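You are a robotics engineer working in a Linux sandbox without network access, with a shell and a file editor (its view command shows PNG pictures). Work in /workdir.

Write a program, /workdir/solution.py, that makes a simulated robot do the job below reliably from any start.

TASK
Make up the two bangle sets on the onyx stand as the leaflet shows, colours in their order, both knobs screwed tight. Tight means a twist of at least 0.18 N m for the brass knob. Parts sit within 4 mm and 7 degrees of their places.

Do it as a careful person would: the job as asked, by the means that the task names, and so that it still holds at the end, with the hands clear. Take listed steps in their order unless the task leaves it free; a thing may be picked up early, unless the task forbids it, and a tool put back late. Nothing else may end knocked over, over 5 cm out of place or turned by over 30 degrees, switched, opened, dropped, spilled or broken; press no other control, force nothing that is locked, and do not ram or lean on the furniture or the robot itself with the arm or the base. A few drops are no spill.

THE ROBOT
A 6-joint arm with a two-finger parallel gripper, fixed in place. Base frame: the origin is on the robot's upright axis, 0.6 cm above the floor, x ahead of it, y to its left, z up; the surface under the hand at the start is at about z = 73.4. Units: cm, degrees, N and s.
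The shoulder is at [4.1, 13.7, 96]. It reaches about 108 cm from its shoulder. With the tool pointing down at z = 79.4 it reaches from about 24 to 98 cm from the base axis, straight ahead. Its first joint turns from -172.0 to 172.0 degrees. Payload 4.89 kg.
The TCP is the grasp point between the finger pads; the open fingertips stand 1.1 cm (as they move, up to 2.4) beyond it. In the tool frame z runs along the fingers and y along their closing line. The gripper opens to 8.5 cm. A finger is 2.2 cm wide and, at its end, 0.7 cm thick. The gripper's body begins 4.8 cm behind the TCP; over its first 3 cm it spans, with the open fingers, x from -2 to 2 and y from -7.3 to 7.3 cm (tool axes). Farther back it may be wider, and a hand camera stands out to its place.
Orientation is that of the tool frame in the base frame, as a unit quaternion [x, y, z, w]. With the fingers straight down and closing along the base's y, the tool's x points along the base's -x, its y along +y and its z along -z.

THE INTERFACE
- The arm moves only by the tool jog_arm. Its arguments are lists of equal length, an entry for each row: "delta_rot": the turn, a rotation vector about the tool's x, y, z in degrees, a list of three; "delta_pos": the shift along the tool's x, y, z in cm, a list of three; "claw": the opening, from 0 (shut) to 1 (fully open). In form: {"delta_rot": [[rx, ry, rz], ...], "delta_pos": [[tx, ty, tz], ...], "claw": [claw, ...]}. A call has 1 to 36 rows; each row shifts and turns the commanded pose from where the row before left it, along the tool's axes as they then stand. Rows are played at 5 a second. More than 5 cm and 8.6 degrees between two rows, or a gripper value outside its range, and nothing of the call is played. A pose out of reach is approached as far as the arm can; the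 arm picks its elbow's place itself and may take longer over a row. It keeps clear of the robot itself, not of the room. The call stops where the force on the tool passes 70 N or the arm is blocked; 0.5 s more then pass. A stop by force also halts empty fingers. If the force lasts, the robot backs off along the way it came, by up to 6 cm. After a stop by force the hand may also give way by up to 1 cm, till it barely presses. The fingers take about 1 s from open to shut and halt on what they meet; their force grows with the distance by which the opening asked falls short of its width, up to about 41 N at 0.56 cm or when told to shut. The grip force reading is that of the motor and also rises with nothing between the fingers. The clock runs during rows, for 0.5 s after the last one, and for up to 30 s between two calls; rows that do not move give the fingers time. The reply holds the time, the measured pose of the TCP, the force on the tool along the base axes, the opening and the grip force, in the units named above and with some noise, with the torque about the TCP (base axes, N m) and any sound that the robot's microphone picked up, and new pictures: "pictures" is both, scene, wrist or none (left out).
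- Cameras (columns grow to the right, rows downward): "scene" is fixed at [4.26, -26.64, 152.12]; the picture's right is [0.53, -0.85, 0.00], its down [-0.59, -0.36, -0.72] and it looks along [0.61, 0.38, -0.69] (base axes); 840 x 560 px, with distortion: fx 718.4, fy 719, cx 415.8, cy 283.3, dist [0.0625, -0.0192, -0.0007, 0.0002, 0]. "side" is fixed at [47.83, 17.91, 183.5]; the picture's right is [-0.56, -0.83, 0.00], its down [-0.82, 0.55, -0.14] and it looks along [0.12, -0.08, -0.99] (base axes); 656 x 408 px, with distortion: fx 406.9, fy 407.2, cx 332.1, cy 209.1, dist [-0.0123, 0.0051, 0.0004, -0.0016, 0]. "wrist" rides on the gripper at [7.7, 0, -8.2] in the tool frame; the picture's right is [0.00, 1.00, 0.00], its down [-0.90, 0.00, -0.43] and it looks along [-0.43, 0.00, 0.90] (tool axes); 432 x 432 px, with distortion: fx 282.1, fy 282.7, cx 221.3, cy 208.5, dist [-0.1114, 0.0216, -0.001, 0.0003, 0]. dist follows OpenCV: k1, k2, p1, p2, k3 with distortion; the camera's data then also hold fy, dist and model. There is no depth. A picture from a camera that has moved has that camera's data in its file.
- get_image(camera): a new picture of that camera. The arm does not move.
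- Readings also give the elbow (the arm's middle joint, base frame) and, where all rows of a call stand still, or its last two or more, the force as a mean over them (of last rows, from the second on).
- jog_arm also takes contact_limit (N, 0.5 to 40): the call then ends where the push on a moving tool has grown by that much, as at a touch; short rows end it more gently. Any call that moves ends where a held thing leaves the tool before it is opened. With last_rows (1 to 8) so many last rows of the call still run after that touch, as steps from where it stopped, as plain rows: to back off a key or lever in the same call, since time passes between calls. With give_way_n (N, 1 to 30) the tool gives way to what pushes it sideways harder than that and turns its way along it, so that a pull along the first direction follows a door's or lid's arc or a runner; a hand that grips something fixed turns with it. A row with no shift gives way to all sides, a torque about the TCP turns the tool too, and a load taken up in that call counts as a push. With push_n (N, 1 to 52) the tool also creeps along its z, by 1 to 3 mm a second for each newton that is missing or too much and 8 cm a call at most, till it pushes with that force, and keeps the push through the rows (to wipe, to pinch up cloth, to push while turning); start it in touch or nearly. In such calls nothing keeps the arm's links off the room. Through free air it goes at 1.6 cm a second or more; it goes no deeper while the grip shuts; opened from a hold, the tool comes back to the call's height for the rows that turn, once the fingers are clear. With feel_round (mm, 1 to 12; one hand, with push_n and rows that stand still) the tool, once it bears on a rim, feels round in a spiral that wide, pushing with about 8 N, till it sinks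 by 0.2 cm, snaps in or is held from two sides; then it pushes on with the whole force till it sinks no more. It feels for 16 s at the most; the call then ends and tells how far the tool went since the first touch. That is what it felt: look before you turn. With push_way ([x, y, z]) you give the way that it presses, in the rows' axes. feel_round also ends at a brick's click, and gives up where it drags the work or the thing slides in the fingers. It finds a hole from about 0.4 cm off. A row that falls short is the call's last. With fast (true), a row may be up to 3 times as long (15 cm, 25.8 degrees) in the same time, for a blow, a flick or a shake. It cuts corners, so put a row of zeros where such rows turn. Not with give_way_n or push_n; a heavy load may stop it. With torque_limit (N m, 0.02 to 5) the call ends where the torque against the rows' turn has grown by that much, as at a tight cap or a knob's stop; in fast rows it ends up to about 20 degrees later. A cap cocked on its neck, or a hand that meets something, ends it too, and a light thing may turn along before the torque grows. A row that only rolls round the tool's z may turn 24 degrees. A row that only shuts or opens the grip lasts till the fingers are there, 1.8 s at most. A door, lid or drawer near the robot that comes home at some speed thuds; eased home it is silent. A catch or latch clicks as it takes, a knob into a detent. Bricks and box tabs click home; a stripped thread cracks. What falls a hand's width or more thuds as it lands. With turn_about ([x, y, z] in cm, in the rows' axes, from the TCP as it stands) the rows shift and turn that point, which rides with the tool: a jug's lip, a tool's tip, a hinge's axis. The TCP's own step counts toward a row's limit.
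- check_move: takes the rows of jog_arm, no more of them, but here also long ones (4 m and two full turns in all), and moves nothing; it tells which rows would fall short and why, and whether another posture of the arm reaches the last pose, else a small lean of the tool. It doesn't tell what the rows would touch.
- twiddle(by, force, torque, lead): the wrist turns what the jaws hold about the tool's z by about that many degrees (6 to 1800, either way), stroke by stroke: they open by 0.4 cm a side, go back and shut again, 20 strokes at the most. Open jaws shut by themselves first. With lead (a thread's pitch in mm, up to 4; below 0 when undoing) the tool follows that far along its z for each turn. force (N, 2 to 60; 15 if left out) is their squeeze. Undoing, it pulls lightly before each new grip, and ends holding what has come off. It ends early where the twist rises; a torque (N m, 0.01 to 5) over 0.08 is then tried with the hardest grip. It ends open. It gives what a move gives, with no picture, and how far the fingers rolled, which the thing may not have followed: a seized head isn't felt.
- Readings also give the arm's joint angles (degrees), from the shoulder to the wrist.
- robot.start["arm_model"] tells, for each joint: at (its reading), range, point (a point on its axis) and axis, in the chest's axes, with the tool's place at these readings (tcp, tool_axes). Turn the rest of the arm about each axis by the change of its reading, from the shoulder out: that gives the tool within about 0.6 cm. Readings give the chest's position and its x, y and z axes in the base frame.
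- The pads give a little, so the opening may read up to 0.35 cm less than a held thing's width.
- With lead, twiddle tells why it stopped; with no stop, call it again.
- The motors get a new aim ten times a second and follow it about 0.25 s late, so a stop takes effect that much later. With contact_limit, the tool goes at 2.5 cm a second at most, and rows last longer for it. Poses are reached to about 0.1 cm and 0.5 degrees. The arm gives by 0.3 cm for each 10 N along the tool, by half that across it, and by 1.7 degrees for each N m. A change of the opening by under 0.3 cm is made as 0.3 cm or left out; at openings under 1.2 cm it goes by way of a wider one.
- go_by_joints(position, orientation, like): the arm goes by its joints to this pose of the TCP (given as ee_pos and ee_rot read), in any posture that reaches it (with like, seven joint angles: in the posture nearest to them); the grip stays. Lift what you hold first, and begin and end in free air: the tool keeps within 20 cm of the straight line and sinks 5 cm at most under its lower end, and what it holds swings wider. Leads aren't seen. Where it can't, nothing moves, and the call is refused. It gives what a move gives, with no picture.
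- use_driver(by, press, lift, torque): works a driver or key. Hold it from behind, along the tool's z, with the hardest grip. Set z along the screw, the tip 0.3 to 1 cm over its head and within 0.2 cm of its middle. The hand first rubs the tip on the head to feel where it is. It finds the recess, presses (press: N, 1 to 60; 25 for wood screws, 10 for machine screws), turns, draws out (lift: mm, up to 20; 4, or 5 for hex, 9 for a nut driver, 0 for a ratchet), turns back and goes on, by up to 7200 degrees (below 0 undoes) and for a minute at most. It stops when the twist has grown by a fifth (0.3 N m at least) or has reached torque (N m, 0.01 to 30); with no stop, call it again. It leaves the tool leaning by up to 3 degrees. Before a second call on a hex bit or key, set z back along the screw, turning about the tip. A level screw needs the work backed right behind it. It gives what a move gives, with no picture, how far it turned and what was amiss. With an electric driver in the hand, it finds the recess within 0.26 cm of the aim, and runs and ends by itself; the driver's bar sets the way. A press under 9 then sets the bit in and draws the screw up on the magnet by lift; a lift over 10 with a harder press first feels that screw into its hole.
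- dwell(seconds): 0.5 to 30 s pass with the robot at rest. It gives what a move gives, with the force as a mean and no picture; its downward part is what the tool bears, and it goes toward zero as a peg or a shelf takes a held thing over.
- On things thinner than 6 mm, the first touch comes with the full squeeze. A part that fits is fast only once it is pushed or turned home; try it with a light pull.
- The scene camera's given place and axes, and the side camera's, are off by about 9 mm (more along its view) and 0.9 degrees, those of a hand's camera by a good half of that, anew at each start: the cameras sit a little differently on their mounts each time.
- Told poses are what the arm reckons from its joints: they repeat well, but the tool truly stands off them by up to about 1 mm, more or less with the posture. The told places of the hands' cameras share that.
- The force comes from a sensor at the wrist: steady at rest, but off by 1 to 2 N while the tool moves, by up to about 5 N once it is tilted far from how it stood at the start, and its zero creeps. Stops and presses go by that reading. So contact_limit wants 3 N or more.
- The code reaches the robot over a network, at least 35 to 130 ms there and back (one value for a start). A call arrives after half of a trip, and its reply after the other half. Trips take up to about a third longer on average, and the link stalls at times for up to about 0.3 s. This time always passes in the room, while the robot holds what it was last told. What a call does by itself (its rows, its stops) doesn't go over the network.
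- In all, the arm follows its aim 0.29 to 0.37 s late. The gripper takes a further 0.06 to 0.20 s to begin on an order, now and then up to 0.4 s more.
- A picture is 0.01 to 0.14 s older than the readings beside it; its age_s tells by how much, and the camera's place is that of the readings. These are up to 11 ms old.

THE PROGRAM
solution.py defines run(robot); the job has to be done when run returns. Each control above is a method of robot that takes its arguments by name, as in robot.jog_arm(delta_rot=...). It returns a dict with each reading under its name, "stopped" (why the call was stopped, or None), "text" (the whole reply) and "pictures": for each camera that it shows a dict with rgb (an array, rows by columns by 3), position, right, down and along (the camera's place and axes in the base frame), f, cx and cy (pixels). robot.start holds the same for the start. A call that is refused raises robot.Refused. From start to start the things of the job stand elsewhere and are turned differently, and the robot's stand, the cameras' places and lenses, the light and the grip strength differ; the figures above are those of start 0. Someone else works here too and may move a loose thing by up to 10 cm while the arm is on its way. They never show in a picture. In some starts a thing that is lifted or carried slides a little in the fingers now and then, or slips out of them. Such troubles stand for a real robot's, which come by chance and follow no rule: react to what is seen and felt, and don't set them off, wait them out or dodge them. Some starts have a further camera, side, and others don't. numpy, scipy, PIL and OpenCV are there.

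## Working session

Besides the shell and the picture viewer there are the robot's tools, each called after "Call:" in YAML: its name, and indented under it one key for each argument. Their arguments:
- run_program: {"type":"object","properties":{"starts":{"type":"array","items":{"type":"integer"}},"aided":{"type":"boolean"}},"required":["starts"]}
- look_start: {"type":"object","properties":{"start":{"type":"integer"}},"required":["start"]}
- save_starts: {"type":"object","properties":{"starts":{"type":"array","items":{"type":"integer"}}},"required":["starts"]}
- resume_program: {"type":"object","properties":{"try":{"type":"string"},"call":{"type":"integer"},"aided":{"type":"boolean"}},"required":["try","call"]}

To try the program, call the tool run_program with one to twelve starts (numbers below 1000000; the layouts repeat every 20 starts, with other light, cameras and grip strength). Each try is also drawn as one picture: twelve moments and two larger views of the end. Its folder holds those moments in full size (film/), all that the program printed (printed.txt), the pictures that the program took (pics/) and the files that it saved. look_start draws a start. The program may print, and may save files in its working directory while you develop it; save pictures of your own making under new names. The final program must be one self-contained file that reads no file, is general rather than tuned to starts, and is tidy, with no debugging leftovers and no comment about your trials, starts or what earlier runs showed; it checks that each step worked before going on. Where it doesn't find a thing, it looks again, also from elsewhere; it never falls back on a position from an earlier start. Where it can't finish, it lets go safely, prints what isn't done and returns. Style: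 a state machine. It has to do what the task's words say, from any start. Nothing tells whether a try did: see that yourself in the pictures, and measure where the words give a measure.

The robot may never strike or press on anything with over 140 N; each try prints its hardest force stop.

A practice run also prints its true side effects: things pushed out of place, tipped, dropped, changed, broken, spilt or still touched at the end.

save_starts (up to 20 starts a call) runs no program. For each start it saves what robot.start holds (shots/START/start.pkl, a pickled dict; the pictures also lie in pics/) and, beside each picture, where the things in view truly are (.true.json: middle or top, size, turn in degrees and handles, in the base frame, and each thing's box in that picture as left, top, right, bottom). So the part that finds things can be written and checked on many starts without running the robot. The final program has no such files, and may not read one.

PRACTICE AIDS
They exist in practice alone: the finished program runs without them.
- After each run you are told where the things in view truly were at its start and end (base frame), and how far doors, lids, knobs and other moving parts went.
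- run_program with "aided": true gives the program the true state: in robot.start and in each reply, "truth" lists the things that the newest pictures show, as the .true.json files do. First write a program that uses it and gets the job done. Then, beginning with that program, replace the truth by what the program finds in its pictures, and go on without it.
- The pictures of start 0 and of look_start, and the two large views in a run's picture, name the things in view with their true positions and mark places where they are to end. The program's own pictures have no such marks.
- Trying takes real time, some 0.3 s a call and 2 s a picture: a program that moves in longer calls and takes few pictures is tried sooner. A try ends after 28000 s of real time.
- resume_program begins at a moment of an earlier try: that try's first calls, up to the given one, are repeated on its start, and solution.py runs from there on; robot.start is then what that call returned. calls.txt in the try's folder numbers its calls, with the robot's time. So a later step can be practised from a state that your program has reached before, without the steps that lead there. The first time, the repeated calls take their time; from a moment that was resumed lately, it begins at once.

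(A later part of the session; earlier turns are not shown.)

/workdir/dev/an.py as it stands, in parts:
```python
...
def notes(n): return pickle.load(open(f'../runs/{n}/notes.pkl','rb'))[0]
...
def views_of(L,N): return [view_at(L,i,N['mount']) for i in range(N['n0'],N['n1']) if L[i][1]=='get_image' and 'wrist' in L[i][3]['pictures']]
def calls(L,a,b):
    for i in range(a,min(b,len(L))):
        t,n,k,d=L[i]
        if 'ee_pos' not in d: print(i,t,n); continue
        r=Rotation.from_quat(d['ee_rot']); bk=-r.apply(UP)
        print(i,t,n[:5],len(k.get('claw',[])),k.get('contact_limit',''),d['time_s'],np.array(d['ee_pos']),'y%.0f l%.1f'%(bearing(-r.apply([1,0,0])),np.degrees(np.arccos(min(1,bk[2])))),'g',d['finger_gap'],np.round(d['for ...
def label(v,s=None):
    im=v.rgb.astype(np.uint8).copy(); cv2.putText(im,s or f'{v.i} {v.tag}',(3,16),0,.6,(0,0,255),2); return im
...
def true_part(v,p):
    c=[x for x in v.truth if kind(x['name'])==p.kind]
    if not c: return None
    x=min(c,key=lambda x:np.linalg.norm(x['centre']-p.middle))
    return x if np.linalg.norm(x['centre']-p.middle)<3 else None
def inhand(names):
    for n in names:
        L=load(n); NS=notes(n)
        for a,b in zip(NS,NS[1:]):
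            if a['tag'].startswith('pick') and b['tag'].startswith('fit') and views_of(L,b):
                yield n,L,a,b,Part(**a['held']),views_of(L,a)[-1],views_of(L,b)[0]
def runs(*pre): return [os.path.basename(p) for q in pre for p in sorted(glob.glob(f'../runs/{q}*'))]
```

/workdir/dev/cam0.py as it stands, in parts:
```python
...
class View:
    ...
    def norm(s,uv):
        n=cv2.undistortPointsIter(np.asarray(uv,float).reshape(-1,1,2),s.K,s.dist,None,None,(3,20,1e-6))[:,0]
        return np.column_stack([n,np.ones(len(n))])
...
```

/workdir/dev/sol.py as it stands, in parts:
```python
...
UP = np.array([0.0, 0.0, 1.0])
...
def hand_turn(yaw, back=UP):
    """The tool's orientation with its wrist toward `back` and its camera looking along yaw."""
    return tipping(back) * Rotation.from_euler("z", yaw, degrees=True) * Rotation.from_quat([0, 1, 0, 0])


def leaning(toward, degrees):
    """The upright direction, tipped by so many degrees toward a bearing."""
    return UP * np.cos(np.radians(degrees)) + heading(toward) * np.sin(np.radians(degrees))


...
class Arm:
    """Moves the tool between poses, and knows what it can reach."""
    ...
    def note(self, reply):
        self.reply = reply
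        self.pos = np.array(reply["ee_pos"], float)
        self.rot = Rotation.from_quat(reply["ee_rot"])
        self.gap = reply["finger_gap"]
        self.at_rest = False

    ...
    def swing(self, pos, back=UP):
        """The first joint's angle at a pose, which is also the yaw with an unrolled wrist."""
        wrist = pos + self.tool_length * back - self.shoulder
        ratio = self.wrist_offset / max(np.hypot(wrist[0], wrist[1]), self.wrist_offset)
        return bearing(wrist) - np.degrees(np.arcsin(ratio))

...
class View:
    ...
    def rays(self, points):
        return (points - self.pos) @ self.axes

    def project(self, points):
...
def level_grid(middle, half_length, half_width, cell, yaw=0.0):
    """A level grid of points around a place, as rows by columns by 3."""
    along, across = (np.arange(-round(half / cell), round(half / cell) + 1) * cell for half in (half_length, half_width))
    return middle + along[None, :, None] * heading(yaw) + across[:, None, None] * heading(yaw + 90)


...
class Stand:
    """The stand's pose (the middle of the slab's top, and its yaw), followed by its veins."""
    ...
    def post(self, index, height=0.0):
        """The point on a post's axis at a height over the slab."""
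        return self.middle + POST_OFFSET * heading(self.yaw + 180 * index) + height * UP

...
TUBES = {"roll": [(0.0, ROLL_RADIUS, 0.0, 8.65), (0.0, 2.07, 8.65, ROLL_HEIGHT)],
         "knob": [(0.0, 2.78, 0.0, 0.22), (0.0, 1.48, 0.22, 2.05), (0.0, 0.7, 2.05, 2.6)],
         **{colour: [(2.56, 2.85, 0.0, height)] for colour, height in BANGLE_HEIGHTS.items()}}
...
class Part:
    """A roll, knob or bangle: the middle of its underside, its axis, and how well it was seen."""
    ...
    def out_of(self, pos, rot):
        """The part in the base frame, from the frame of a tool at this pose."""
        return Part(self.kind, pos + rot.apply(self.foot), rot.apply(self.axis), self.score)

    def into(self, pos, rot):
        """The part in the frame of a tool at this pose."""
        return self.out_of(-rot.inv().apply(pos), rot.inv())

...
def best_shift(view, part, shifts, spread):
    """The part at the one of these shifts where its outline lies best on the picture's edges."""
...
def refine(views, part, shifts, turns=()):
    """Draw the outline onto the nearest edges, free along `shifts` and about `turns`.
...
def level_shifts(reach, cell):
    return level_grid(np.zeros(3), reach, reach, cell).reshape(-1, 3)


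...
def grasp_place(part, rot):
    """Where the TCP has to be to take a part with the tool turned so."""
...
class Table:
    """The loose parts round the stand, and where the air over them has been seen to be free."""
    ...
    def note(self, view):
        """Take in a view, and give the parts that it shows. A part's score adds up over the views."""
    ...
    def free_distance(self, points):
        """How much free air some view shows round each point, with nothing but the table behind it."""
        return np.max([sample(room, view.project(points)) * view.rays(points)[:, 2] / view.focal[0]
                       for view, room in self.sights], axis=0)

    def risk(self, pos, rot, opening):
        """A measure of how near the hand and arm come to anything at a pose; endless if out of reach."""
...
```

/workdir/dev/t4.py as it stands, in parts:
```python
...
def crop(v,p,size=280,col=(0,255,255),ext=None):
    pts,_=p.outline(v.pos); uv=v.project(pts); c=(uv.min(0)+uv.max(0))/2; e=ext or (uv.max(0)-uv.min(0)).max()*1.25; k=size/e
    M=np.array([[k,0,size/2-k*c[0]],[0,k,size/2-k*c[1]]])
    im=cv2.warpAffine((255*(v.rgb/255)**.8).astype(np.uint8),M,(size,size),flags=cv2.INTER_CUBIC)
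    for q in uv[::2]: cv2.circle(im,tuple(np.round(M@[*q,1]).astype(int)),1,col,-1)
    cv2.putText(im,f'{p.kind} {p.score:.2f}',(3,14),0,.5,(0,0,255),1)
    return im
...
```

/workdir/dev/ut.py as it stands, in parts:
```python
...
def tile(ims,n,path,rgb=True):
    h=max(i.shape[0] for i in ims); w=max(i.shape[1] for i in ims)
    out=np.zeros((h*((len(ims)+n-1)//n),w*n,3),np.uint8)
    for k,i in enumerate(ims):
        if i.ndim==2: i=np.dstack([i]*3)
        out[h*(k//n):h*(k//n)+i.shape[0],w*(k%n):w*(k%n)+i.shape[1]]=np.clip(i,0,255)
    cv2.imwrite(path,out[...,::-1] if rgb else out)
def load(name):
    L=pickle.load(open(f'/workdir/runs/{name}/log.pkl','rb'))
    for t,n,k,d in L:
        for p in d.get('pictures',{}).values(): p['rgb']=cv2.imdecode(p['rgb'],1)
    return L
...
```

Call:
run_program:
  starts: [2,4,5,8,9,10,13,14]
  aided: true

```text
start 2: the program ran to its end; ended at 1034 s after 569 calls; force stops 0; side effects: none; picture: runs/011_start2/film.png
truly, at the start (base frame, cm): onyx bangle stand middle [38.1, -62.5, 79.9], turned -155.0 degrees; velvet roll middle [61.2, -62.2, 78.1], turned -15.0 degrees; gold stone bangle middle [68.1, -48.9, 74.3], turned -65.0 degrees; red stone bangle middle [49.5, -45.7, 74.2], turned -68.0 degrees; white stone bangle middle [64.7, -35.3, 74.1], turned -104.0 degrees; white stone bangle middle [37.4, -43.4, 74.1], turned 25.0 degrees; red stone bangle middle [45.4, -35.5, 74.2], turned 11.0 degrees; gold stone bangle middle [58.1, -52.6, 74.3], turned 65.0 degrees; velvet roll middle [26.9, -85.6, 78.1], turned -155.0 degrees; blue stone bangle middle [17.7, -51.3, 74.3], turned -37.0 degrees; pink stone bangle middle [45.6, -74.4, 74.2], turned 126.0 degrees; green stone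 bangle middle [29.9, -52.4, 74.1], turned 80.0 degrees; green stone bangle middle [4.6, -75.5, 74.1], turned -130.0 degrees; pink stone bangle middle [6.6, -85.2, 74.2], turned -71.0 degrees; blue stone bangle middle [17.3, -70.7, 74.3], turned -152.0 degrees; brass knob middle [36.8, -77.8, 74.9], turned 148.0 degrees
truly, at the end (base frame, cm): onyx bangle stand middle [38.1, -62.5, 79.9], turned -156.0 degrees; velvet roll middle [32.8, -64.9, 80.5], turned -10.0 degrees; gold stone bangle middle [43.5, -60.1, 83.3], turned -83.0 degrees; red stone bangle middle [43.4, -60.2, 78.2], turned -75.0 degrees; white stone bangle middle [43.4, -60.2, 79.4], turned -157.0 degrees; white stone bangle middle [43.3, -60.1, 80.6], turned 177.0 degrees; red stone bangle middle [43.4, -60.2, 81.9], turned 2.0 degrees; gold stone bangle middle [43.4, -60.2, 76.7], turned 58.0 degrees; velvet roll middle [43.4, -60.1, 80.5], turned -89.0 degrees; blue stone bangle middle [32.7, -64.9, 83.3], turned 139.0 degrees; pink stone bangle middle [32.6, -64.8, 78.2], turned 112.0 degrees; green stone bangle middle [32.7, -64.9, 80.6], turned 122.0 degrees; green stone bangle middle [32.6, -64.8, 79.4], turned -43.0 degrees; pink stone bangle middle [32.7, -64.9, 81.9], turned -39.0 degrees; blue stone bangle middle [32.6, -64.9, 76.7], turned -128.0 degrees; brass knob middle [38.7, -67.2, 77.4], turned -160.0 degrees
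SCREW: the knob did not tighten
No loose part was found for the knob at 9.2 cm on the right post
Not done: knob at 9.2 cm on the right post

start 4: the program ran to its end; ended at 1147 s after 528 calls; force stops 0; side effects: none; picture: runs/011_start4/film.png
truly, at the start (base frame, cm): onyx bangle stand middle [69.8, -39.5, 81.3], turned 33.0 degrees; velvet roll middle [87.8, -15.6, 79.5], turned 64.0 degrees; gold stone bangle middle [80.7, -23.1, 75.7], turned 64.0 degrees; red stone bangle middle [55.1, -17.9, 75.5], turned -43.0 degrees; white stone bangle middle [96.2, -8.3, 75.5], turned -50.0 degrees; white stone bangle middle [88.1, -3.3, 75.5], turned -20.0 degrees; red stone bangle middle [64.6, -11.2, 75.5], turned 177.0 degrees; gold stone bangle middle [72.9, -16.3, 75.7], turned -44.0 degrees; velvet roll middle [49.4, -60.9, 79.5], turned 6.0 degrees; blue stone bangle middle [55.5, -33.8, 75.7], turned -43.0 degrees; pink stone bangle middle [39.9, -52.1, 75.5], turned -145.0 degrees; green stone bangle middle [65.2, -24.9, 75.5], turned -151.0 degrees; green stone bangle middle [31.6, -45.9, 75.5], turned 147.0 degrees; pink stone bangle middle [44.7, -37.5, 75.5], turned -166.0 degrees; blue stone bangle middle [54.7, -53.4, 75.7], turned 161.0 degrees; brass knob middle [89.0, -28.9, 76.2], turned -30.0 degrees
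truly, at the end (base frame, cm): onyx bangle stand middle [69.7, -39.4, 81.3], turned 33.0 degrees; velvet roll middle [64.9, -42.6, 81.9], turned -32.0 degrees; gold stone bangle middle [74.6, -36.1, 78.1], turned 35.0 degrees; red stone bangle middle [74.6, -36.1, 83.2], turned 72.0 degrees; white stone bangle middle [74.5, -36.2, 81.9], turned -34.0 degrees; white stone bangle middle [74.6, -36.1, 80.7], turned -81.0 degrees; red stone bangle middle [74.6, -36.2, 79.5], turned 145.0 degrees; gold stone bangle middle [74.5, -36.2, 84.6], turned -61.0 degrees; velvet roll middle [74.5, -36.2, 81.9], turned 59.0 degrees; blue stone bangle middle [65.0, -42.7, 84.6], turned -56.0 degrees; pink stone bangle middle [65.0, -42.4, 79.5], turned -110.0 degrees; green stone bangle middle [64.9, -42.7, 80.7], turned -143.0 degrees; green stone bangle middle [65.0, -42.7, 81.9], turned -44.0 degrees; pink stone bangle middle [65.0, -42.7, 83.2], turned -30.0 degrees; blue stone bangle middle [64.9, -42.7, 78.1], turned 163.0 degrees; brass knob middle [74.6, -36.2, 87.8], turned -74.0 degrees

start 5: the program ran to its end; ended at 1149 s after 515 calls; force stops 0; side effects: none; picture: runs/011_start5/film.png
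truly, at the start (base frame, cm): onyx bangle stand middle [36.4, -53.8, 81.1], turned 33.0 degrees; velvet roll middle [62.0, -57.2, 79.3], turned 64.0 degrees; gold stone bangle middle [57.8, -35.9, 75.5], turned 38.0 degrees; red stone bangle middle [35.1, -39.7, 75.3], turned 10.0 degrees; white stone bangle middle [69.8, -31.7, 75.3], turned -24.0 degrees; white stone bangle middle [45.5, -35.6, 75.3], turned 29.0 degrees; red stone bangle middle [53.8, -26.5, 75.3], turned 29.0 degrees; gold stone bangle middle [55.8, -48.9, 75.5], turned 100.0 degrees; velvet roll middle [11.6, -70.8, 79.3], turned -68.0 degrees; blue stone bangle middle [18.3, -86.4, 75.5], turned 153.0 degrees; pink stone bangle middle [38.1, -71.6, 75.3], turned 146.0 degrees; green stone bangle middle [16.3, -57.7, 75.3], turned -21.0 degrees; green stone bangle middle [2.9, -63.8, 75.3], turned 110.0 degrees; pink stone bangle middle [52.2, -64.6, 75.3], turned -16.0 degrees; blue stone bangle middle [19.7, -68.0, 75.5], turned -164.0 degrees; brass knob middle [76.4, -40.3, 76.0], turned 42.0 degrees
truly, at the end (base frame, cm): onyx bangle stand middle [36.4, -53.8, 81.1], turned 33.0 degrees; velvet roll middle [31.6, -56.9, 81.7], turned 96.0 degrees; gold stone bangle middle [41.3, -50.6, 84.5], turned 28.0 degrees; red stone bangle middle [41.4, -50.7, 79.3], turned -5.0 degrees; white stone bangle middle [41.3, -50.5, 81.8], turned -43.0 degrees; white stone bangle middle [41.3, -50.6, 80.6], turned -47.0 degrees; red stone bangle middle [41.3, -50.7, 83.0], turned -150.0 degrees; gold stone bangle middle [41.3, -50.7, 77.9], turned 97.0 degrees; velvet roll middle [41.3, -50.6, 81.7], turned -44.0 degrees; blue stone bangle middle [31.6, -57.0, 84.5], turned -174.0 degrees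; pink stone bangle middle [31.5, -56.9, 83.0], turned -151.0 degrees; green stone bangle middle [31.5, -57.0, 80.6], turned 60.0 degrees; green stone bangle middle [31.6, -57.0, 81.8], turned -98.0 degrees; pink stone bangle middle [31.5, -57.0, 79.3], turned -26.0 degrees; blue stone bangle middle [31.6, -57.0, 77.9], turned -159.0 degrees; brass knob middle [41.3, -50.6, 87.6], turned -20.0 degrees
FIT: stopped in row 6: the held thing left the tool; the commanded pose is now the measured one

start 8: the program ran to its end; ended at 1269 s after 560 calls; force stops 0; side effects: none; picture: runs/011_start8/film.png
truly, at the start (base frame, cm): onyx bangle stand middle [58.1, -27.2, 80.4], turned -29.0 degrees; velvet roll middle [80.3, -24.8, 78.6], turned -93.0 degrees; gold stone bangle middle [79.0, 3.8, 74.8], turned -58.0 degrees; red stone bangle middle [60.3, -8.4, 74.7], turned -113.0 degrees; white stone bangle middle [89.1, -5.2, 74.6], turned -122.0 degrees; white stone bangle middle [92.6, -19.7, 74.6], turned 133.0 degrees; red stone bangle middle [73.1, -7.4, 74.7], turned 20.0 degrees; gold stone bangle middle [79.0, -40.2, 74.8], turned -65.0 degrees; velvet roll middle [53.3, -46.0, 78.6], turned -171.0 degrees; blue stone bangle middle [34.8, -41.5, 74.8], turned 106.0 degrees; pink stone bangle middle [69.2, -46.2, 74.7], turned 179.0 degrees; green stone bangle middle [40.1, -29.7, 74.6], turned -1.0 degrees; green stone bangle middle [50.3, -57.0, 74.6], turned 167.0 degrees; pink stone bangle middle [37.4, -60.2, 74.7], turned -60.0 degrees; blue stone bangle middle [47.6, -34.4, 74.8], turned 55.0 degrees; brass knob middle [66.2, -15.6, 75.4], turned -60.0 degrees
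truly, at the end (base frame, cm): onyx bangle stand middle [58.1, -27.2, 80.4], turned -29.0 degrees; velvet roll middle [53.0, -24.4, 81.0], turned -139.0 degrees; gold stone bangle middle [53.1, -24.3, 83.8], turned 176.0 degrees; red stone bangle middle [53.0, -24.3, 82.4], turned 1.0 degrees; white stone bangle middle [53.1, -24.3, 81.1], turned 36.0 degrees; white stone bangle middle [53.1, -24.5, 79.9], turned 36.0 degrees; red stone bangle middle [53.1, -24.4, 78.7], turned -68.0 degrees; gold stone bangle middle [53.2, -24.4, 77.2], turned -143.0 degrees; velvet roll middle [63.2, -30.0, 81.0], turned 112.0 degrees; blue stone bangle middle [63.3, -29.9, 77.2], turned -151.0 degrees; pink stone bangle middle [63.2, -29.8, 78.7], turned 89.0 degrees; green stone bangle middle [63.1, -30.1, 79.9], turned 87.0 degrees; green stone bangle middle [63.2, -30.0, 81.1], turned 112.0 degrees; pink stone bangle middle [63.2, -29.9, 82.4], turned -65.0 degrees; blue stone bangle middle [63.2, -29.9, 83.8], turned -129.0 degrees; brass knob middle [53.0, -24.4, 86.9], turned 152.0 degrees
PICK: the fingers met something beside the knob
FIT: stopped in row 4: the held thing left the tool; the commanded pose is now the measured one

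start 9: the program ran to its end; ended at 1202 s after 518 calls; force stops 0; side effects: none; picture: runs/011_start9/film.png
truly, at the start (base frame, cm): onyx bangle stand middle [69.3, 14.1, 80.5], turned -89.0 degrees; velvet roll middle [73.7, 37.2, 78.7], turned 40.0 degrees; gold stone bangle middle [58.8, 29.6, 74.9], turned 94.0 degrees; red stone bangle middle [65.2, 46.7, 74.8], turned -173.0 degrees; white stone bangle middle [58.6, 40.9, 74.7], turned -169.0 degrees; white stone bangle middle [59.1, -0.8, 74.7], turned 109.0 degrees; red stone bangle middle [45.3, 45.8, 74.8], turned 127.0 degrees; gold stone bangle middle [80.8, 18.8, 74.9], turned -86.0 degrees; velvet roll middle [79.1, -22.2, 78.7], turned 135.0 degrees; blue stone bangle middle [58.9, -21.2, 74.9], turned -173.0 degrees; pink stone bangle middle [87.3, -13.7, 74.8], turned 12.0 degrees; green stone bangle middle [67.0, -8.9, 74.7], turned 162.0 degrees; green stone bangle middle [77.3, -2.2, 74.7], turned 22.0 degrees; pink stone bangle middle [68.5, -26.8, 74.8], turned -168.0 degrees; blue stone bangle middle [54.5, 17.1, 74.9], turned -167.0 degrees; brass knob middle [73.6, 54.6, 75.4], turned 32.0 degrees
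truly, at the end (base frame, cm): onyx bangle stand middle [69.3, 14.1, 80.5], turned -89.0 degrees; velvet roll middle [69.1, 19.9, 81.1], turned 23.0 degrees; gold stone bangle middle [69.1, 19.9, 83.9], turned 79.0 degrees; red stone bangle middle [69.2, 19.9, 78.7], turned 158.0 degrees; white stone bangle middle [69.1, 19.7, 81.2], turned 166.0 degrees; white stone bangle middle [69.0, 19.9, 80.0], turned -158.0 degrees; red stone bangle middle [69.0, 19.9, 82.4], turned -76.0 degrees; gold stone bangle middle [69.1, 19.8, 77.3], turned -121.0 degrees; velvet roll middle [69.3, 8.3, 81.1], turned -152.0 degrees; blue stone bangle middle [69.5, 8.2, 77.3], turned 161.0 degrees; pink stone bangle middle [69.2, 8.2, 78.7], turned 29.0 degrees; green stone bangle middle [69.2, 8.2, 80.0], turned -177.0 degrees; green stone bangle middle [69.3, 8.2, 81.2], turned 35.0 degrees; pink stone bangle middle [69.3, 8.3, 82.4], turned -101.0 degrees; blue stone bangle middle [69.2, 8.2, 83.9], turned -110.0 degrees; brass knob middle [69.4, 8.3, 87.0], turned 95.0 degrees
FIT: stopped in row 5: the held thing left the tool; the commanded pose is now the measured one

start 10: the program ran to its end; ended at 1167 s after 511 calls; force stops 0; side effects: none; picture: runs/011_start10/film.png
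truly, at the start (base frame, cm): onyx bangle stand middle [74.4, 6.9, 81.4], turned -172.0 degrees; velvet roll middle [54.4, 48.8, 79.6], turned -129.0 degrees; gold stone bangle middle [52.8, 38.9, 75.8], turned 52.0 degrees; red stone bangle middle [52.0, 27.2, 75.6], turned 46.0 degrees; white stone bangle middle [70.9, 44.7, 75.6], turned 164.0 degrees; white stone bangle middle [54.3, 3.3, 75.6], turned -36.0 degrees; red stone bangle middle [65.0, 24.4, 75.6], turned 125.0 degrees; gold stone bangle middle [78.9, 21.6, 75.8], turned -90.0 degrees; velvet roll middle [63.6, -22.1, 79.6], turned 47.0 degrees; blue stone bangle middle [54.2, -28.4, 75.8], turned -93.0 degrees; pink stone bangle middle [100.4, -16.6, 75.6], turned -171.0 degrees; green stone bangle middle [54.2, 17.7, 75.6], turned -46.0 degrees; green stone bangle middle [82.4, -24.6, 75.6], turned -70.0 degrees; pink stone bangle middle [69.3, -10.1, 75.6], turned 156.0 degrees; blue stone bangle middle [57.5, -7.9, 75.8], turned -159.0 degrees; brass knob middle [78.1, 31.0, 76.3], turned 143.0 degrees
truly, at the end (base frame, cm): onyx bangle stand middle [74.4, 6.9, 81.4], turned -172.0 degrees; velvet roll middle [68.6, 6.0, 82.0], turned 129.0 degrees; gold stone bangle middle [80.1, 7.6, 84.8], turned -133.0 degrees; red stone bangle middle [80.1, 7.5, 83.3], turned 157.0 degrees; white stone bangle middle [80.2, 7.6, 82.1], turned 57.0 degrees; white stone bangle middle [80.2, 7.6, 80.9], turned 28.0 degrees; red stone bangle middle [80.2, 7.7, 79.6], turned 32.0 degrees; gold stone bangle middle [80.1, 7.6, 78.2], turned 169.0 degrees; velvet roll middle [80.1, 7.6, 82.0], turned -31.0 degrees; blue stone bangle middle [68.6, 6.0, 84.8], turned 170.0 degrees; pink stone bangle middle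 [68.6, 6.0, 83.3], turned 140.0 degrees; green stone bangle middle [68.7, 5.9, 82.1], turned 2.0 degrees; green stone bangle middle [68.7, 6.0, 80.9], turned -125.0 degrees; pink stone bangle middle [68.6, 6.0, 79.6], turned 97.0 degrees; blue stone bangle middle [68.6, 5.9, 78.2], turned -81.0 degrees; brass knob middle [68.6, 6.0, 87.9], turned 36.0 degrees

start 13: the program ran to its end; ended at 1175 s after 524 calls; force stops 0; side effects: none; picture: runs/011_start13/film.png
truly, at the start (base frame, cm): onyx bangle stand middle [64.0, -18.8, 80.2], turned -123.0 degrees; velvet roll middle [88.2, 4.8, 78.4], turned 26.0 degrees; gold stone bangle middle [76.9, 19.7, 74.6], turned 45.0 degrees; red stone bangle middle [61.4, 1.5, 74.4], turned 19.0 degrees; white stone bangle middle [66.0, 24.4, 74.4], turned 41.0 degrees; white stone bangle middle [71.4, -3.3, 74.4], turned 129.0 degrees; red stone bangle middle [67.5, 10.4, 74.4], turned -16.0 degrees; gold stone bangle middle [102.3, -7.2, 74.6], turned 169.0 degrees; velvet roll middle [49.1, -38.6, 78.4], turned 19.0 degrees; blue stone bangle middle [51.5, -9.7, 74.6], turned 9.0 degrees; pink stone bangle middle [38.5, -29.6, 74.4], turned -74.0 degrees; green stone bangle middle [73.0, -30.4, 74.4], turned 31.0 degrees; green stone bangle middle [36.4, -39.8, 74.4], turned 101.0 degrees; pink stone bangle middle [42.8, -48.9, 74.4], turned -18.0 degrees; blue stone bangle middle [49.8, -20.8, 74.6], turned 1.0 degrees; brass knob middle [81.1, -6.2, 75.1], turned -167.0 degrees
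truly, at the end (base frame, cm): onyx bangle stand middle [64.0, -18.8, 80.2], turned -123.0 degrees; velvet roll middle [60.9, -23.6, 80.8], turned -31.0 degrees; gold stone bangle middle [67.1, -13.8, 77.0], turned -24.0 degrees; red stone bangle middle [67.1, -13.8, 82.1], turned -61.0 degrees; white stone bangle middle [67.1, -13.8, 80.9], turned -47.0 degrees; white stone bangle middle [67.2, -13.9, 79.7], turned -161.0 degrees; red stone bangle middle [67.2, -13.9, 78.4], turned -90.0 degrees; gold stone bangle middle [67.1, -13.8, 83.6], turned 157.0 degrees; velvet roll middle [67.1, -13.9, 80.8], turned 27.0 degrees; blue stone bangle middle [60.9, -23.6, 83.6], turned -145.0 degrees; pink stone bangle middle [61.0, -23.6, 78.4], turned 90.0 degrees; green stone bangle middle [60.9, -23.6, 80.9], turned 3.0 degrees; green stone bangle middle [61.0, -23.7, 79.7], turned -149.0 degrees; pink stone bangle middle [61.0, -23.6, 82.1], turned 16.0 degrees; blue stone bangle middle [61.0, -23.7, 77.0], turned 23.0 degrees; brass knob middle [67.1, -13.9, 86.7], turned 175.0 degrees

start 14: the program ran to its end; ended at 1114 s after 519 calls; force stops 0; side effects: none; picture: runs/011_start14/film.png
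truly, at the start (base frame, cm): onyx bangle stand middle [60.8, -52.7, 80.1], turned -106.0 degrees; velvet roll middle [66.1, -26.3, 78.3], turned 41.0 degrees; gold stone bangle middle [53.4, -25.0, 74.5], turned 60.0 degrees; red stone bangle middle [59.3, -17.4, 74.4], turned -114.0 degrees; white stone bangle middle [82.1, -26.5, 74.3], turned 140.0 degrees; white stone bangle middle [70.1, -36.7, 74.3], turned 108.0 degrees; red stone bangle middle [69.1, -13.9, 74.4], turned 119.0 degrees; gold stone bangle middle [45.9, -30.0, 74.5], turned -65.0 degrees; velvet roll middle [46.8, -67.6, 78.3], turned 31.0 degrees; blue stone bangle middle [41.7, -45.3, 74.5], turned -101.0 degrees; pink stone bangle middle [38.7, -59.4, 74.4], turned 0.0 degrees; green stone bangle middle [25.5, -54.3, 74.3], turned 59.0 degrees; green stone bangle middle [28.7, -67.1, 74.3], turned 114.0 degrees; pink stone bangle middle [18.3, -62.0, 74.4], turned -165.0 degrees; blue stone bangle middle [52.0, -39.6, 74.5], turned -148.0 degrees; brass knob middle [87.7, -39.7, 75.0], turned -75.0 degrees
truly, at the end (base frame, cm): onyx bangle stand middle [60.9, -52.7, 80.1], turned -106.0 degrees; velvet roll middle [62.5, -47.1, 80.7], turned 61.0 degrees; gold stone bangle middle [62.4, -47.2, 83.5], turned 87.0 degrees; red stone bangle middle [62.5, -47.1, 78.4], turned -128.0 degrees; white stone bangle middle [62.5, -47.1, 80.8], turned 152.0 degrees; white stone bangle middle [62.6, -47.1, 79.6], turned -169.0 degrees; red stone bangle middle [62.5, -47.1, 82.1], turned 112.0 degrees; gold stone bangle middle [62.5, -47.1, 76.9], turned 141.0 degrees; velvet roll middle [59.3, -58.2, 80.7], turned 54.0 degrees; blue stone bangle middle [59.2, -58.2, 76.9], turned -8.0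 degrees; pink stone bangle middle [59.3, -58.2, 78.4], turned 59.0 degrees; green stone bangle middle [59.3, -58.3, 80.8], turned -84.0 degrees; green stone bangle middle [59.1, -58.1, 79.6], turned -104.0 degrees; pink stone bangle middle [59.4, -58.2, 82.1], turned -135.0 degrees; blue stone bangle middle [59.3, -58.2, 83.5], turned -95.0 degrees; brass knob middle [62.5, -47.1, 86.6], turned -72.0 degrees
```

```bash
cd /workdir/dev && cat > t13.py <<'EOF'
from an import *
for n,L,a,b,h,v0,v1 in inhand(runs(*sys.argv[1:])):
    x=true_part(v1,h.out_of(v1.hp,v1.hr)) if v1.truth else None; seen=eval(b['dbg'])
    probes=sum(1 for t,nn,k,d in L[b['n0']:b['n1']] if d.get('stopped'))
    e=v1.hr.inv().apply(x['centre']-v1.hp)-h.middle if x else np.zeros(3)
    if seen and (abs(e).max()>.22 or x and x['tilt']>1 or probes!=(h.kind=='knob') or np.linalg.norm(seen.foot-h.foot)>.2): print(n,b['tag'],h.kind,'true',e,x and x['tilt'],'seen',seen.foot-h.foot,round(seen.score,2),'stops',probes)
for n in runs(*sys.argv[1:]):
    L=load(n)
    for i,l in enumerate(L):
        if 'left the tool' in (l[3].get('stopped') or ''): print(n,end=' '); calls(L,i,i+1)
EOF
python t13.py 011; python - <<'EOF'
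from an import *
n='011_start2'; L=load(n); NS=notes(n)
ims=[]
for N in NS:
    if N['tag'] in('fit 15','screw 15'): calls(L,N['n0'],N['n1'])
    if N['tag'] in('pick 15','fit 15','recover 15'): ims+=[label(v) for v in views_of(L,N)]; print([t for t in views_of(L,N)[0].truth if 'knob' in t['name']])
n='011_start8'; L=load(n); NS=notes(n)
for a,N in zip(NS,NS[1:]):
    if 'beside' in a['dbg2']: calls(L,a['n1']-3,a['n1']); ims+=[label(v) for v in views_of(L,a)+views_of(L,N)]
tile(ims,5,'../v/a.png')
EOF
```

```text
011_start2 fit 14 knob true [-0.11 -0.04 -0.08] 0 seen [-0.32  0.    0.92] 0.59 stops 0
011_start4 fit 15 knob true [0. 0. 0.] None seen [-0.13 -0.    0.14] 0.87 stops 4
011_start5 fit 2 gold true [ 0.01 -0.02  0.4 ] 0 seen [0.03 0.   0.4 ] 0.61 stops 0
011_start8 fit 14 knob true [-0.06 -0.   -0.03] 0 seen [-0.15 -0.    0.24] 0.6 stops 1
011_start8 fit 15 knob true [0. 0. 0.] None seen [-0.02  0.    0.21] 0.78 stops 1
011_start9 fit 10 red true [-0.03 -0.05 -0.26] 1 seen [ 0.01  0.   -0.15] 0.58 stops 0
011_start9 fit 14 knob true [0. 0. 0.] None seen [-0.13  0.    0.29] 0.7 stops 1
011_start5 434 fit 14 jog_a 6  673.9 [ 28.13 -73.3   93.58] y-83 l0.1 g 0.0 [ 0  0 -1]  stopped in row 6: the held thing left the tool; th 
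011_start8 515 fit 15 jog_a 6  1037.0 [ 85.14 -17.93  87.49] y23 l0.1 g 0.0 [0 1 1]  stopped in row 4: the held thing left the tool; th 
011_start9 471 fit 15 jog_a 6  943.5 [73.56 54.61 90.26] y75 l0.1 g 0.0 [0 0 0]  stopped in row 5: the held thing left the tool; th 
470 pick 15 jog_a 1  962.1 [ 70.7  -70.    80.19] y-65 l12.1 g 5.04 [0 1 1]   
471 pick 15 jog_a 1  963.1 [ 70.77 -69.91  80.16] y-65 l12.1 g 5.04 [-1  1  1]   
472 pick 15 jog_a 8 4.0 965.0 [ 70.73 -69.86  78.6 ] y-65 l12.1 g 5.04 [-1  1  1]  stopped in row 6: the force on the tool changed by 
```

View /workdir/v/a.png

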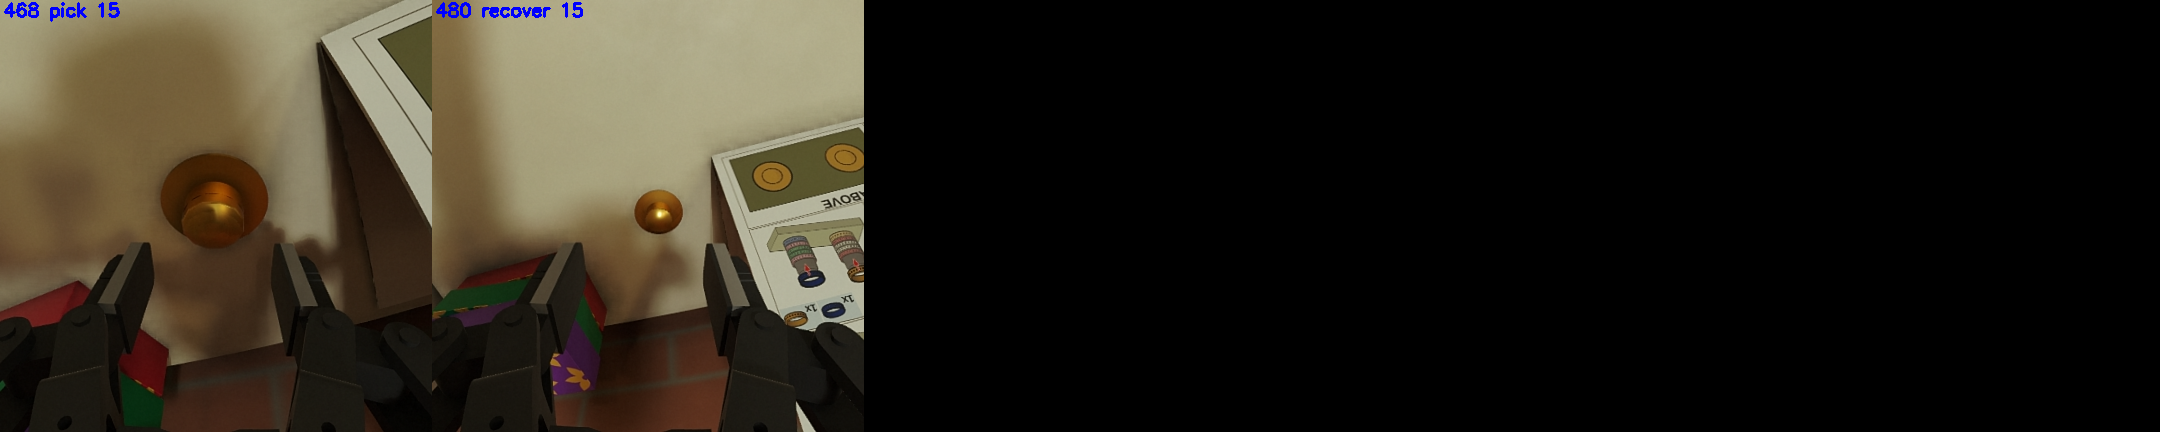

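```bash
cd /workdir/dev && python - <<'EOF'
from an import *
ims=[]
for n,L,a,b,h,v0,v1 in inhand(runs('011')):
    if h.kind=='knob' and n[9:] in('2','4','8','9'):
        s=eval(b['dbg']); im=crop(v1,s.out_of(v1.hp,v1.hr),330,ext=190); cv2.putText(im,n[9:]+' '+b['tag'],(3,40),0,.6,(255,0,0),2); ims.append(im)
tile(ims,4,'../v/a.png')
n='011_start4'; L=load(n)
for N in notes(n):
    if N['tag']=='fit 15':
        S=Stand(*N['stand']); print(S.post(1,10.4),N['held']['foot']); 
        for i in range(N['n0'],N['n1']):
            if L[i][3].get('stopped'): calls(L,i,i+1)
    if N['tag']=='screw 15': calls(L,N['n0'],N['n0']+3)
n='011_start8'; L=load(n)
for N in notes(n):
    if N['tag'] in('pick 15',): print(N['cost']); calls(L,N['n1']-1,N['n1'])
print('sink depths')
for n in runs('009','010','011'):
    L=load(n); NS=notes(n)
    for a,N in zip(NS,NS[1:]):
        if N['tag'] in('fit 14','fit 15') and N['dbg2']=='None' and n!='010_start1':
            print([round(N['stand'][0][2]+10.4+a['held']['foot'][2]-L[i][3]['ee_pos'][2],2).item() for i in range(N['n0'],N['n1']) if L[i][3].get('stopped')],end=' ')
EOF
```

```text
[ 64.96 -42.62  87.64] [0.04 0.   3.1 ]
498 fit 15 jog_a 8 4.0 938.5 [ 65.02 -42.7   90.59] y-56 l0.3 g 2.96 [-1  1  0]  stopped in row 8: the force on the tool changed by 
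502 fit 15 jog_a 6 4.0 942.7 [ 65.13 -42.66  90.65] y-56 l0.3 g 2.96 [-1  1 -1]  stopped in row 5: the force on the tool changed by 
506 fit 15 jog_a 7 4.0 947.1 [ 65.05 -42.61  90.55] y-56 l0.3 g 2.96 [-2  0 -1]  stopped in row 6: the force on the tool changed by 
509 fit 15 jog_a 6 4.0 950.6 [ 64.9  -42.59  90.31] y-56 l0.3 g 2.96 [ 0  1 -3]  stopped in row 6: the force on the tool changed by 
510 screw 15 twidd 0  992.2 [ 64.94 -42.63  90.18] y-56 l0.5 g 4.48 [-1  1  0] 540.0  
511 screw 15 jog_a 1  993.1 [ 64.94 -42.63  90.18] y-56 l0.5 g 4.48 [-1  1  0]   
512 screw 15 twidd 0  1035.6 [ 64.95 -42.61  90.09] y-56 l1.0 g 4.48 [-1  0  0] 540.0  
27.443675322926314
472 pick 15 jog_a 8 4.0 965.0 [ 70.73 -69.86  78.6 ] y-65 l12.1 g 5.04 [-1  1  1]  stopped in row 6: the force on the tool changed by 
24.368992188248697
494 pick 15 jog_a 1  994.9 [ 70.59 -70.06  77.19] y-35 l11.9 g 3.01 [-1  2  1]   
0.0
514 pick 15 jog_a 1  1035.6 [ 85.17 -17.96  77.14] y23 l0.2 g 2.97 [-1  1  1]   
0.0
531 pick 15 jog_a 1  1061.4 [ 84.98 -18.14  77.03] y-67 l0.2 g 2.97 [0 2 1]   
sink depths
[0.45] [0.43] [0.41] [0.43] [0.46] [0.33] [0.46] [0.45] [0.44] [0.45] [0.45] [0.41] [] [0.46] [0.45] [0.15, 0.09, 0.19, 0.43] [0.44] [0.44] [0.2] [0.46] [0.36] [0.45] 
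```

View /workdir/v/a.png

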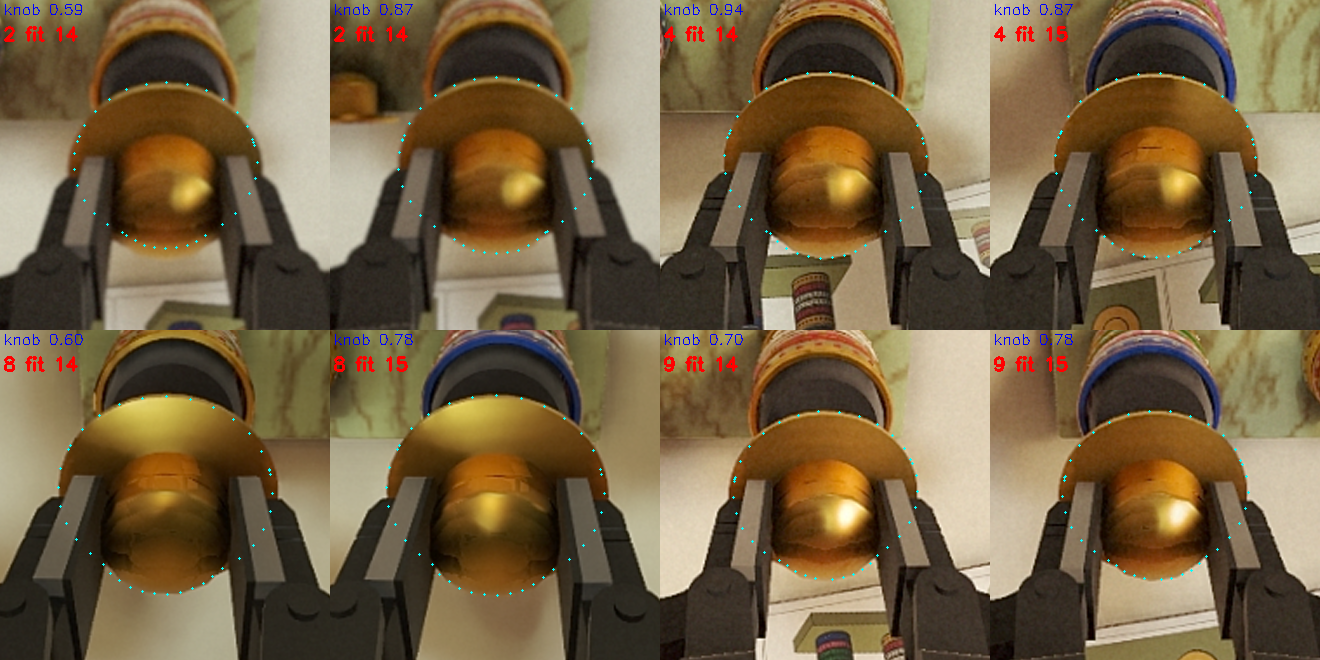

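```bash
cd /workdir/dev && cat > t10.py <<'EOF'
from an import *
import sol
D=[(h,v1,views_of(L,a)[0]) for n,L,a,b,h,v0,v1 in inhand(runs(*sys.argv[1:])) if h.kind=='knob']
for r,t in ((2.78,.22),(2.82,.22),(2.85,.22),(2.82,.12),(2.85,.12),(2.82,.3)):
    sol.TUBES['knob'][0]=(0,r,0,t); sol.TUBES['knob'][1]=(0,1.48,t,2.05); E=[]
    for h,v,w in D:
        ex=h.out_of(v.hp,v.hr); pp=v.hr.as_matrix().T[::2]
        f0=refine([v],ex,pp).into(v.hp,v.hr); f1=refine([v],best_shift(v,ex,level_shifts(1.5,0.06)[:,:2]@pp,0.08),pp).into(v.hp,v.hr)
        E.append([*(f0.foot-h.foot)[::2],*(f1.foot-h.foot)[::2],f0.score,f1.score])
    print(r,t,np.mean(E,0),np.std(E,0),np.min(E,0)[-2:])
EOF
python t10.py 009 010 011
cat >> an.py <<'EOF'
class _R: pass
def rebuild(n,upto,L=None):
    L=L or load(n); r=_R(); r.start=L[0][3]; T=None
    for N in notes(n):
        if N['n0']>=upto: break
        if N['tag'].startswith(('survey','approach','recover')):
            T=T or Table(Arm(r),Stand(*N['stand']))
            if N['tag'].startswith('survey'): T.sights=[]
            for v in views_of(L,N): T.note(v)
        if T: T.parts=[Part(**p) for p in N['parts']]
        last=N
    return T,last
EOF
python - <<'EOF'
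from an import *
T,N=rebuild('011_start8',464); p=Part(**N['target']); print(p,N['tag']); sw=T.arm.swing(p.foot); print(sw)
for flip in (0,180):
  for lean in (8,12,16,24,32,40):
    o=[]
    for turn in range(-50,51,10):
        yaw=sw+turn+flip; rot=hand_turn(yaw,leaning(sw+turn+180,lean)); o.append(T.risk(grasp_place(p,rot),rot,5))
    print(flip,lean,np.round(o,1))
for n in runs('011'): print(n,[round(float(N['cost'])) for N in notes(n) if N['tag'].startswith('pick')])
EOF
```

```text
2.78 0.22 [-0.03  0.12 -0.04  0.15  0.81  0.82] [0.04 0.06 0.08 0.16 0.16 0.13] [0.38 0.59]
2.82 0.22 [-0.09  0.18 -0.16  0.3   0.81  0.81] [0.05 0.06 0.11 0.26 0.16 0.15] [0.49 0.55]
2.85 0.22 [-0.15  0.23 -0.22  0.36  0.82  0.8 ] [0.05 0.05 0.11 0.26 0.14 0.14] [0.51 0.57]
2.82 0.12 [-0.09  0.18 -0.13  0.24  0.81  0.81] [0.05 0.05 0.09 0.17 0.16 0.14] [0.46 0.58]
2.85 0.12 [-0.15  0.23 -0.21  0.33  0.81  0.8 ] [0.05 0.05 0.11 0.22 0.15 0.14] [0.46 0.57]
2.82 0.3 [-0.1   0.19 -0.16  0.31  0.83  0.82] [0.05 0.06 0.11 0.27 0.15 0.13] [0.44 0.6 ]
Part(kind='knob', foot=array([ 70.85, -70.2 ,  74.03]), axis=array([0., 0., 1.]), score=0.0) approach 15
-55.32655603541284
0 8 [inf inf inf inf inf inf inf inf inf inf inf]
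0 12 [ inf  inf  inf  inf  9.3 10.8 10.5  9.8  inf  inf  inf]
0 16 [ inf  inf  9.5  9.4  8.3  9.8  9.9  9.7 11.3 11.1 13.5]
0 24 [11.7 11.5 10.3  8.2  6.9  6.3  5.9  8.2  9.5 11.  15.1]
0 32 [20.1 16.6 11.9 11.   9.2 11.4  8.8  9.9 14.4 15.3 19.2]
0 40 [24.7 22.1 14.5  7.2  7.2  7.7 10.4 11.  11.2 12.6 15.4]
180 8 [inf inf inf inf inf inf inf inf inf inf inf]
180 12 [ inf  inf  inf  inf 13.2  inf 13.3 11.9  inf  inf  inf]
180 16 [ inf  inf 10.5 11.4 12.3  inf 12.7 11.5 11.7 12.4 13.3]
180 24 [ 9.   9.   9.8 10.5 11.   inf  9.7  9.7 10.9 12.3 13.8]
180 32 [17.4 13.9 11.1 12.8 13.5  inf 13.  13.  16.5 18.1 19.6]
180 40 [24.5 21.1 15.9 12.1 12.9  inf 16.2 16.8 16.5 18.  19.7]
011_start10 [1, 0, 3, 2, 0, 0, 4, 0, 0, 2, 2, 27, 1, 3, 3, 0, 0]
011_start13 [0, 0, 2, 4, 1, 4, 2, 1, 3, 3, 1, 3, 25, 0, 3, 0, 0]
011_start14 [0, 0, 14, 2, 5, 0, 1, 1, 1, 3, 6, 4, 8, 1, 16, 0, 0]
011_start2 [0, 0, 0, 0, 0, 6, 2, 5, 2, 2, 5, 1, 2, 7, 2, 0]
011_start4 [0, 2, 0, 0, 5, 1, 6, 1, 18, 0, 10, 11, 2, 0, 0, 0, 11]
011_start5 [0, 0, 0, 0, 2, 2, 1, 1, 4, 3, 4, 0, 0, 7, 0, 0, 0]
011_start8 [0, 0, 6, 6, 0, 0, 0, 6, 4, 2, 2, 1, 3, 4, 1, 27, 24, 0, 0]
011_start9 [0, 1, 5, 2, 1, 0, 1, 0, 0, 0, 4, 4, 0, 1, 1, 3, 0]
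```

```bash
cd /workdir/dev && sed -i 's/for r,t in .*/for r,t in ((2.75,.22),(2.72,.22),(2.75,.12),(2.72,.12)):/' t10.py && python t10.py 009 010 011; python - <<'EOF'
from an import *
T,N=rebuild('011_start8',464); p=Part(**N['target']); ims=[]
for v,room in T.sights:
    q=v.project(p.foot)
    if v.rays(p.foot)[2]>0 and (q>0).all() and (q<432).all():
        im=label(v); im[room==0]=im[room==0]*[1,.5,1]; cv2.circle(im,tuple(q.astype(int)),5,(0,255,255),-1); ims.append(cv2.resize(im,(330,330)))
ims=ims[:3]+ims[-1:]
for z in (2,5,8,12):
    g=level_grid(p.foot+z*UP,16.5,16.5,.1); d=T.free_distance(g[::2,::2].reshape(-1,3)).reshape(166,166)
    ims.append(cv2.resize(np.clip(d*60,0,255)[::-1],(330,330)))
tile(ims,4,'../v/a.png')
EOF
```

```text
2.75 0.22 [0.02 0.07 0.02 0.09 0.8  0.81] [0.05 0.06 0.07 0.16 0.15 0.13] [0.45 0.54]
2.72 0.22 [0.06 0.02 0.08 0.03 0.79 0.8 ] [0.06 0.07 0.07 0.16 0.15 0.13] [0.49 0.54]
2.75 0.12 [0.02 0.07 0.03 0.06 0.8  0.83] [0.05 0.06 0.05 0.05 0.16 0.12] [0.45 0.53]
2.72 0.12 [0.06 0.02 0.09 0.   0.78 0.82] [0.06 0.07 0.05 0.05 0.15 0.12] [0.48 0.54]
```

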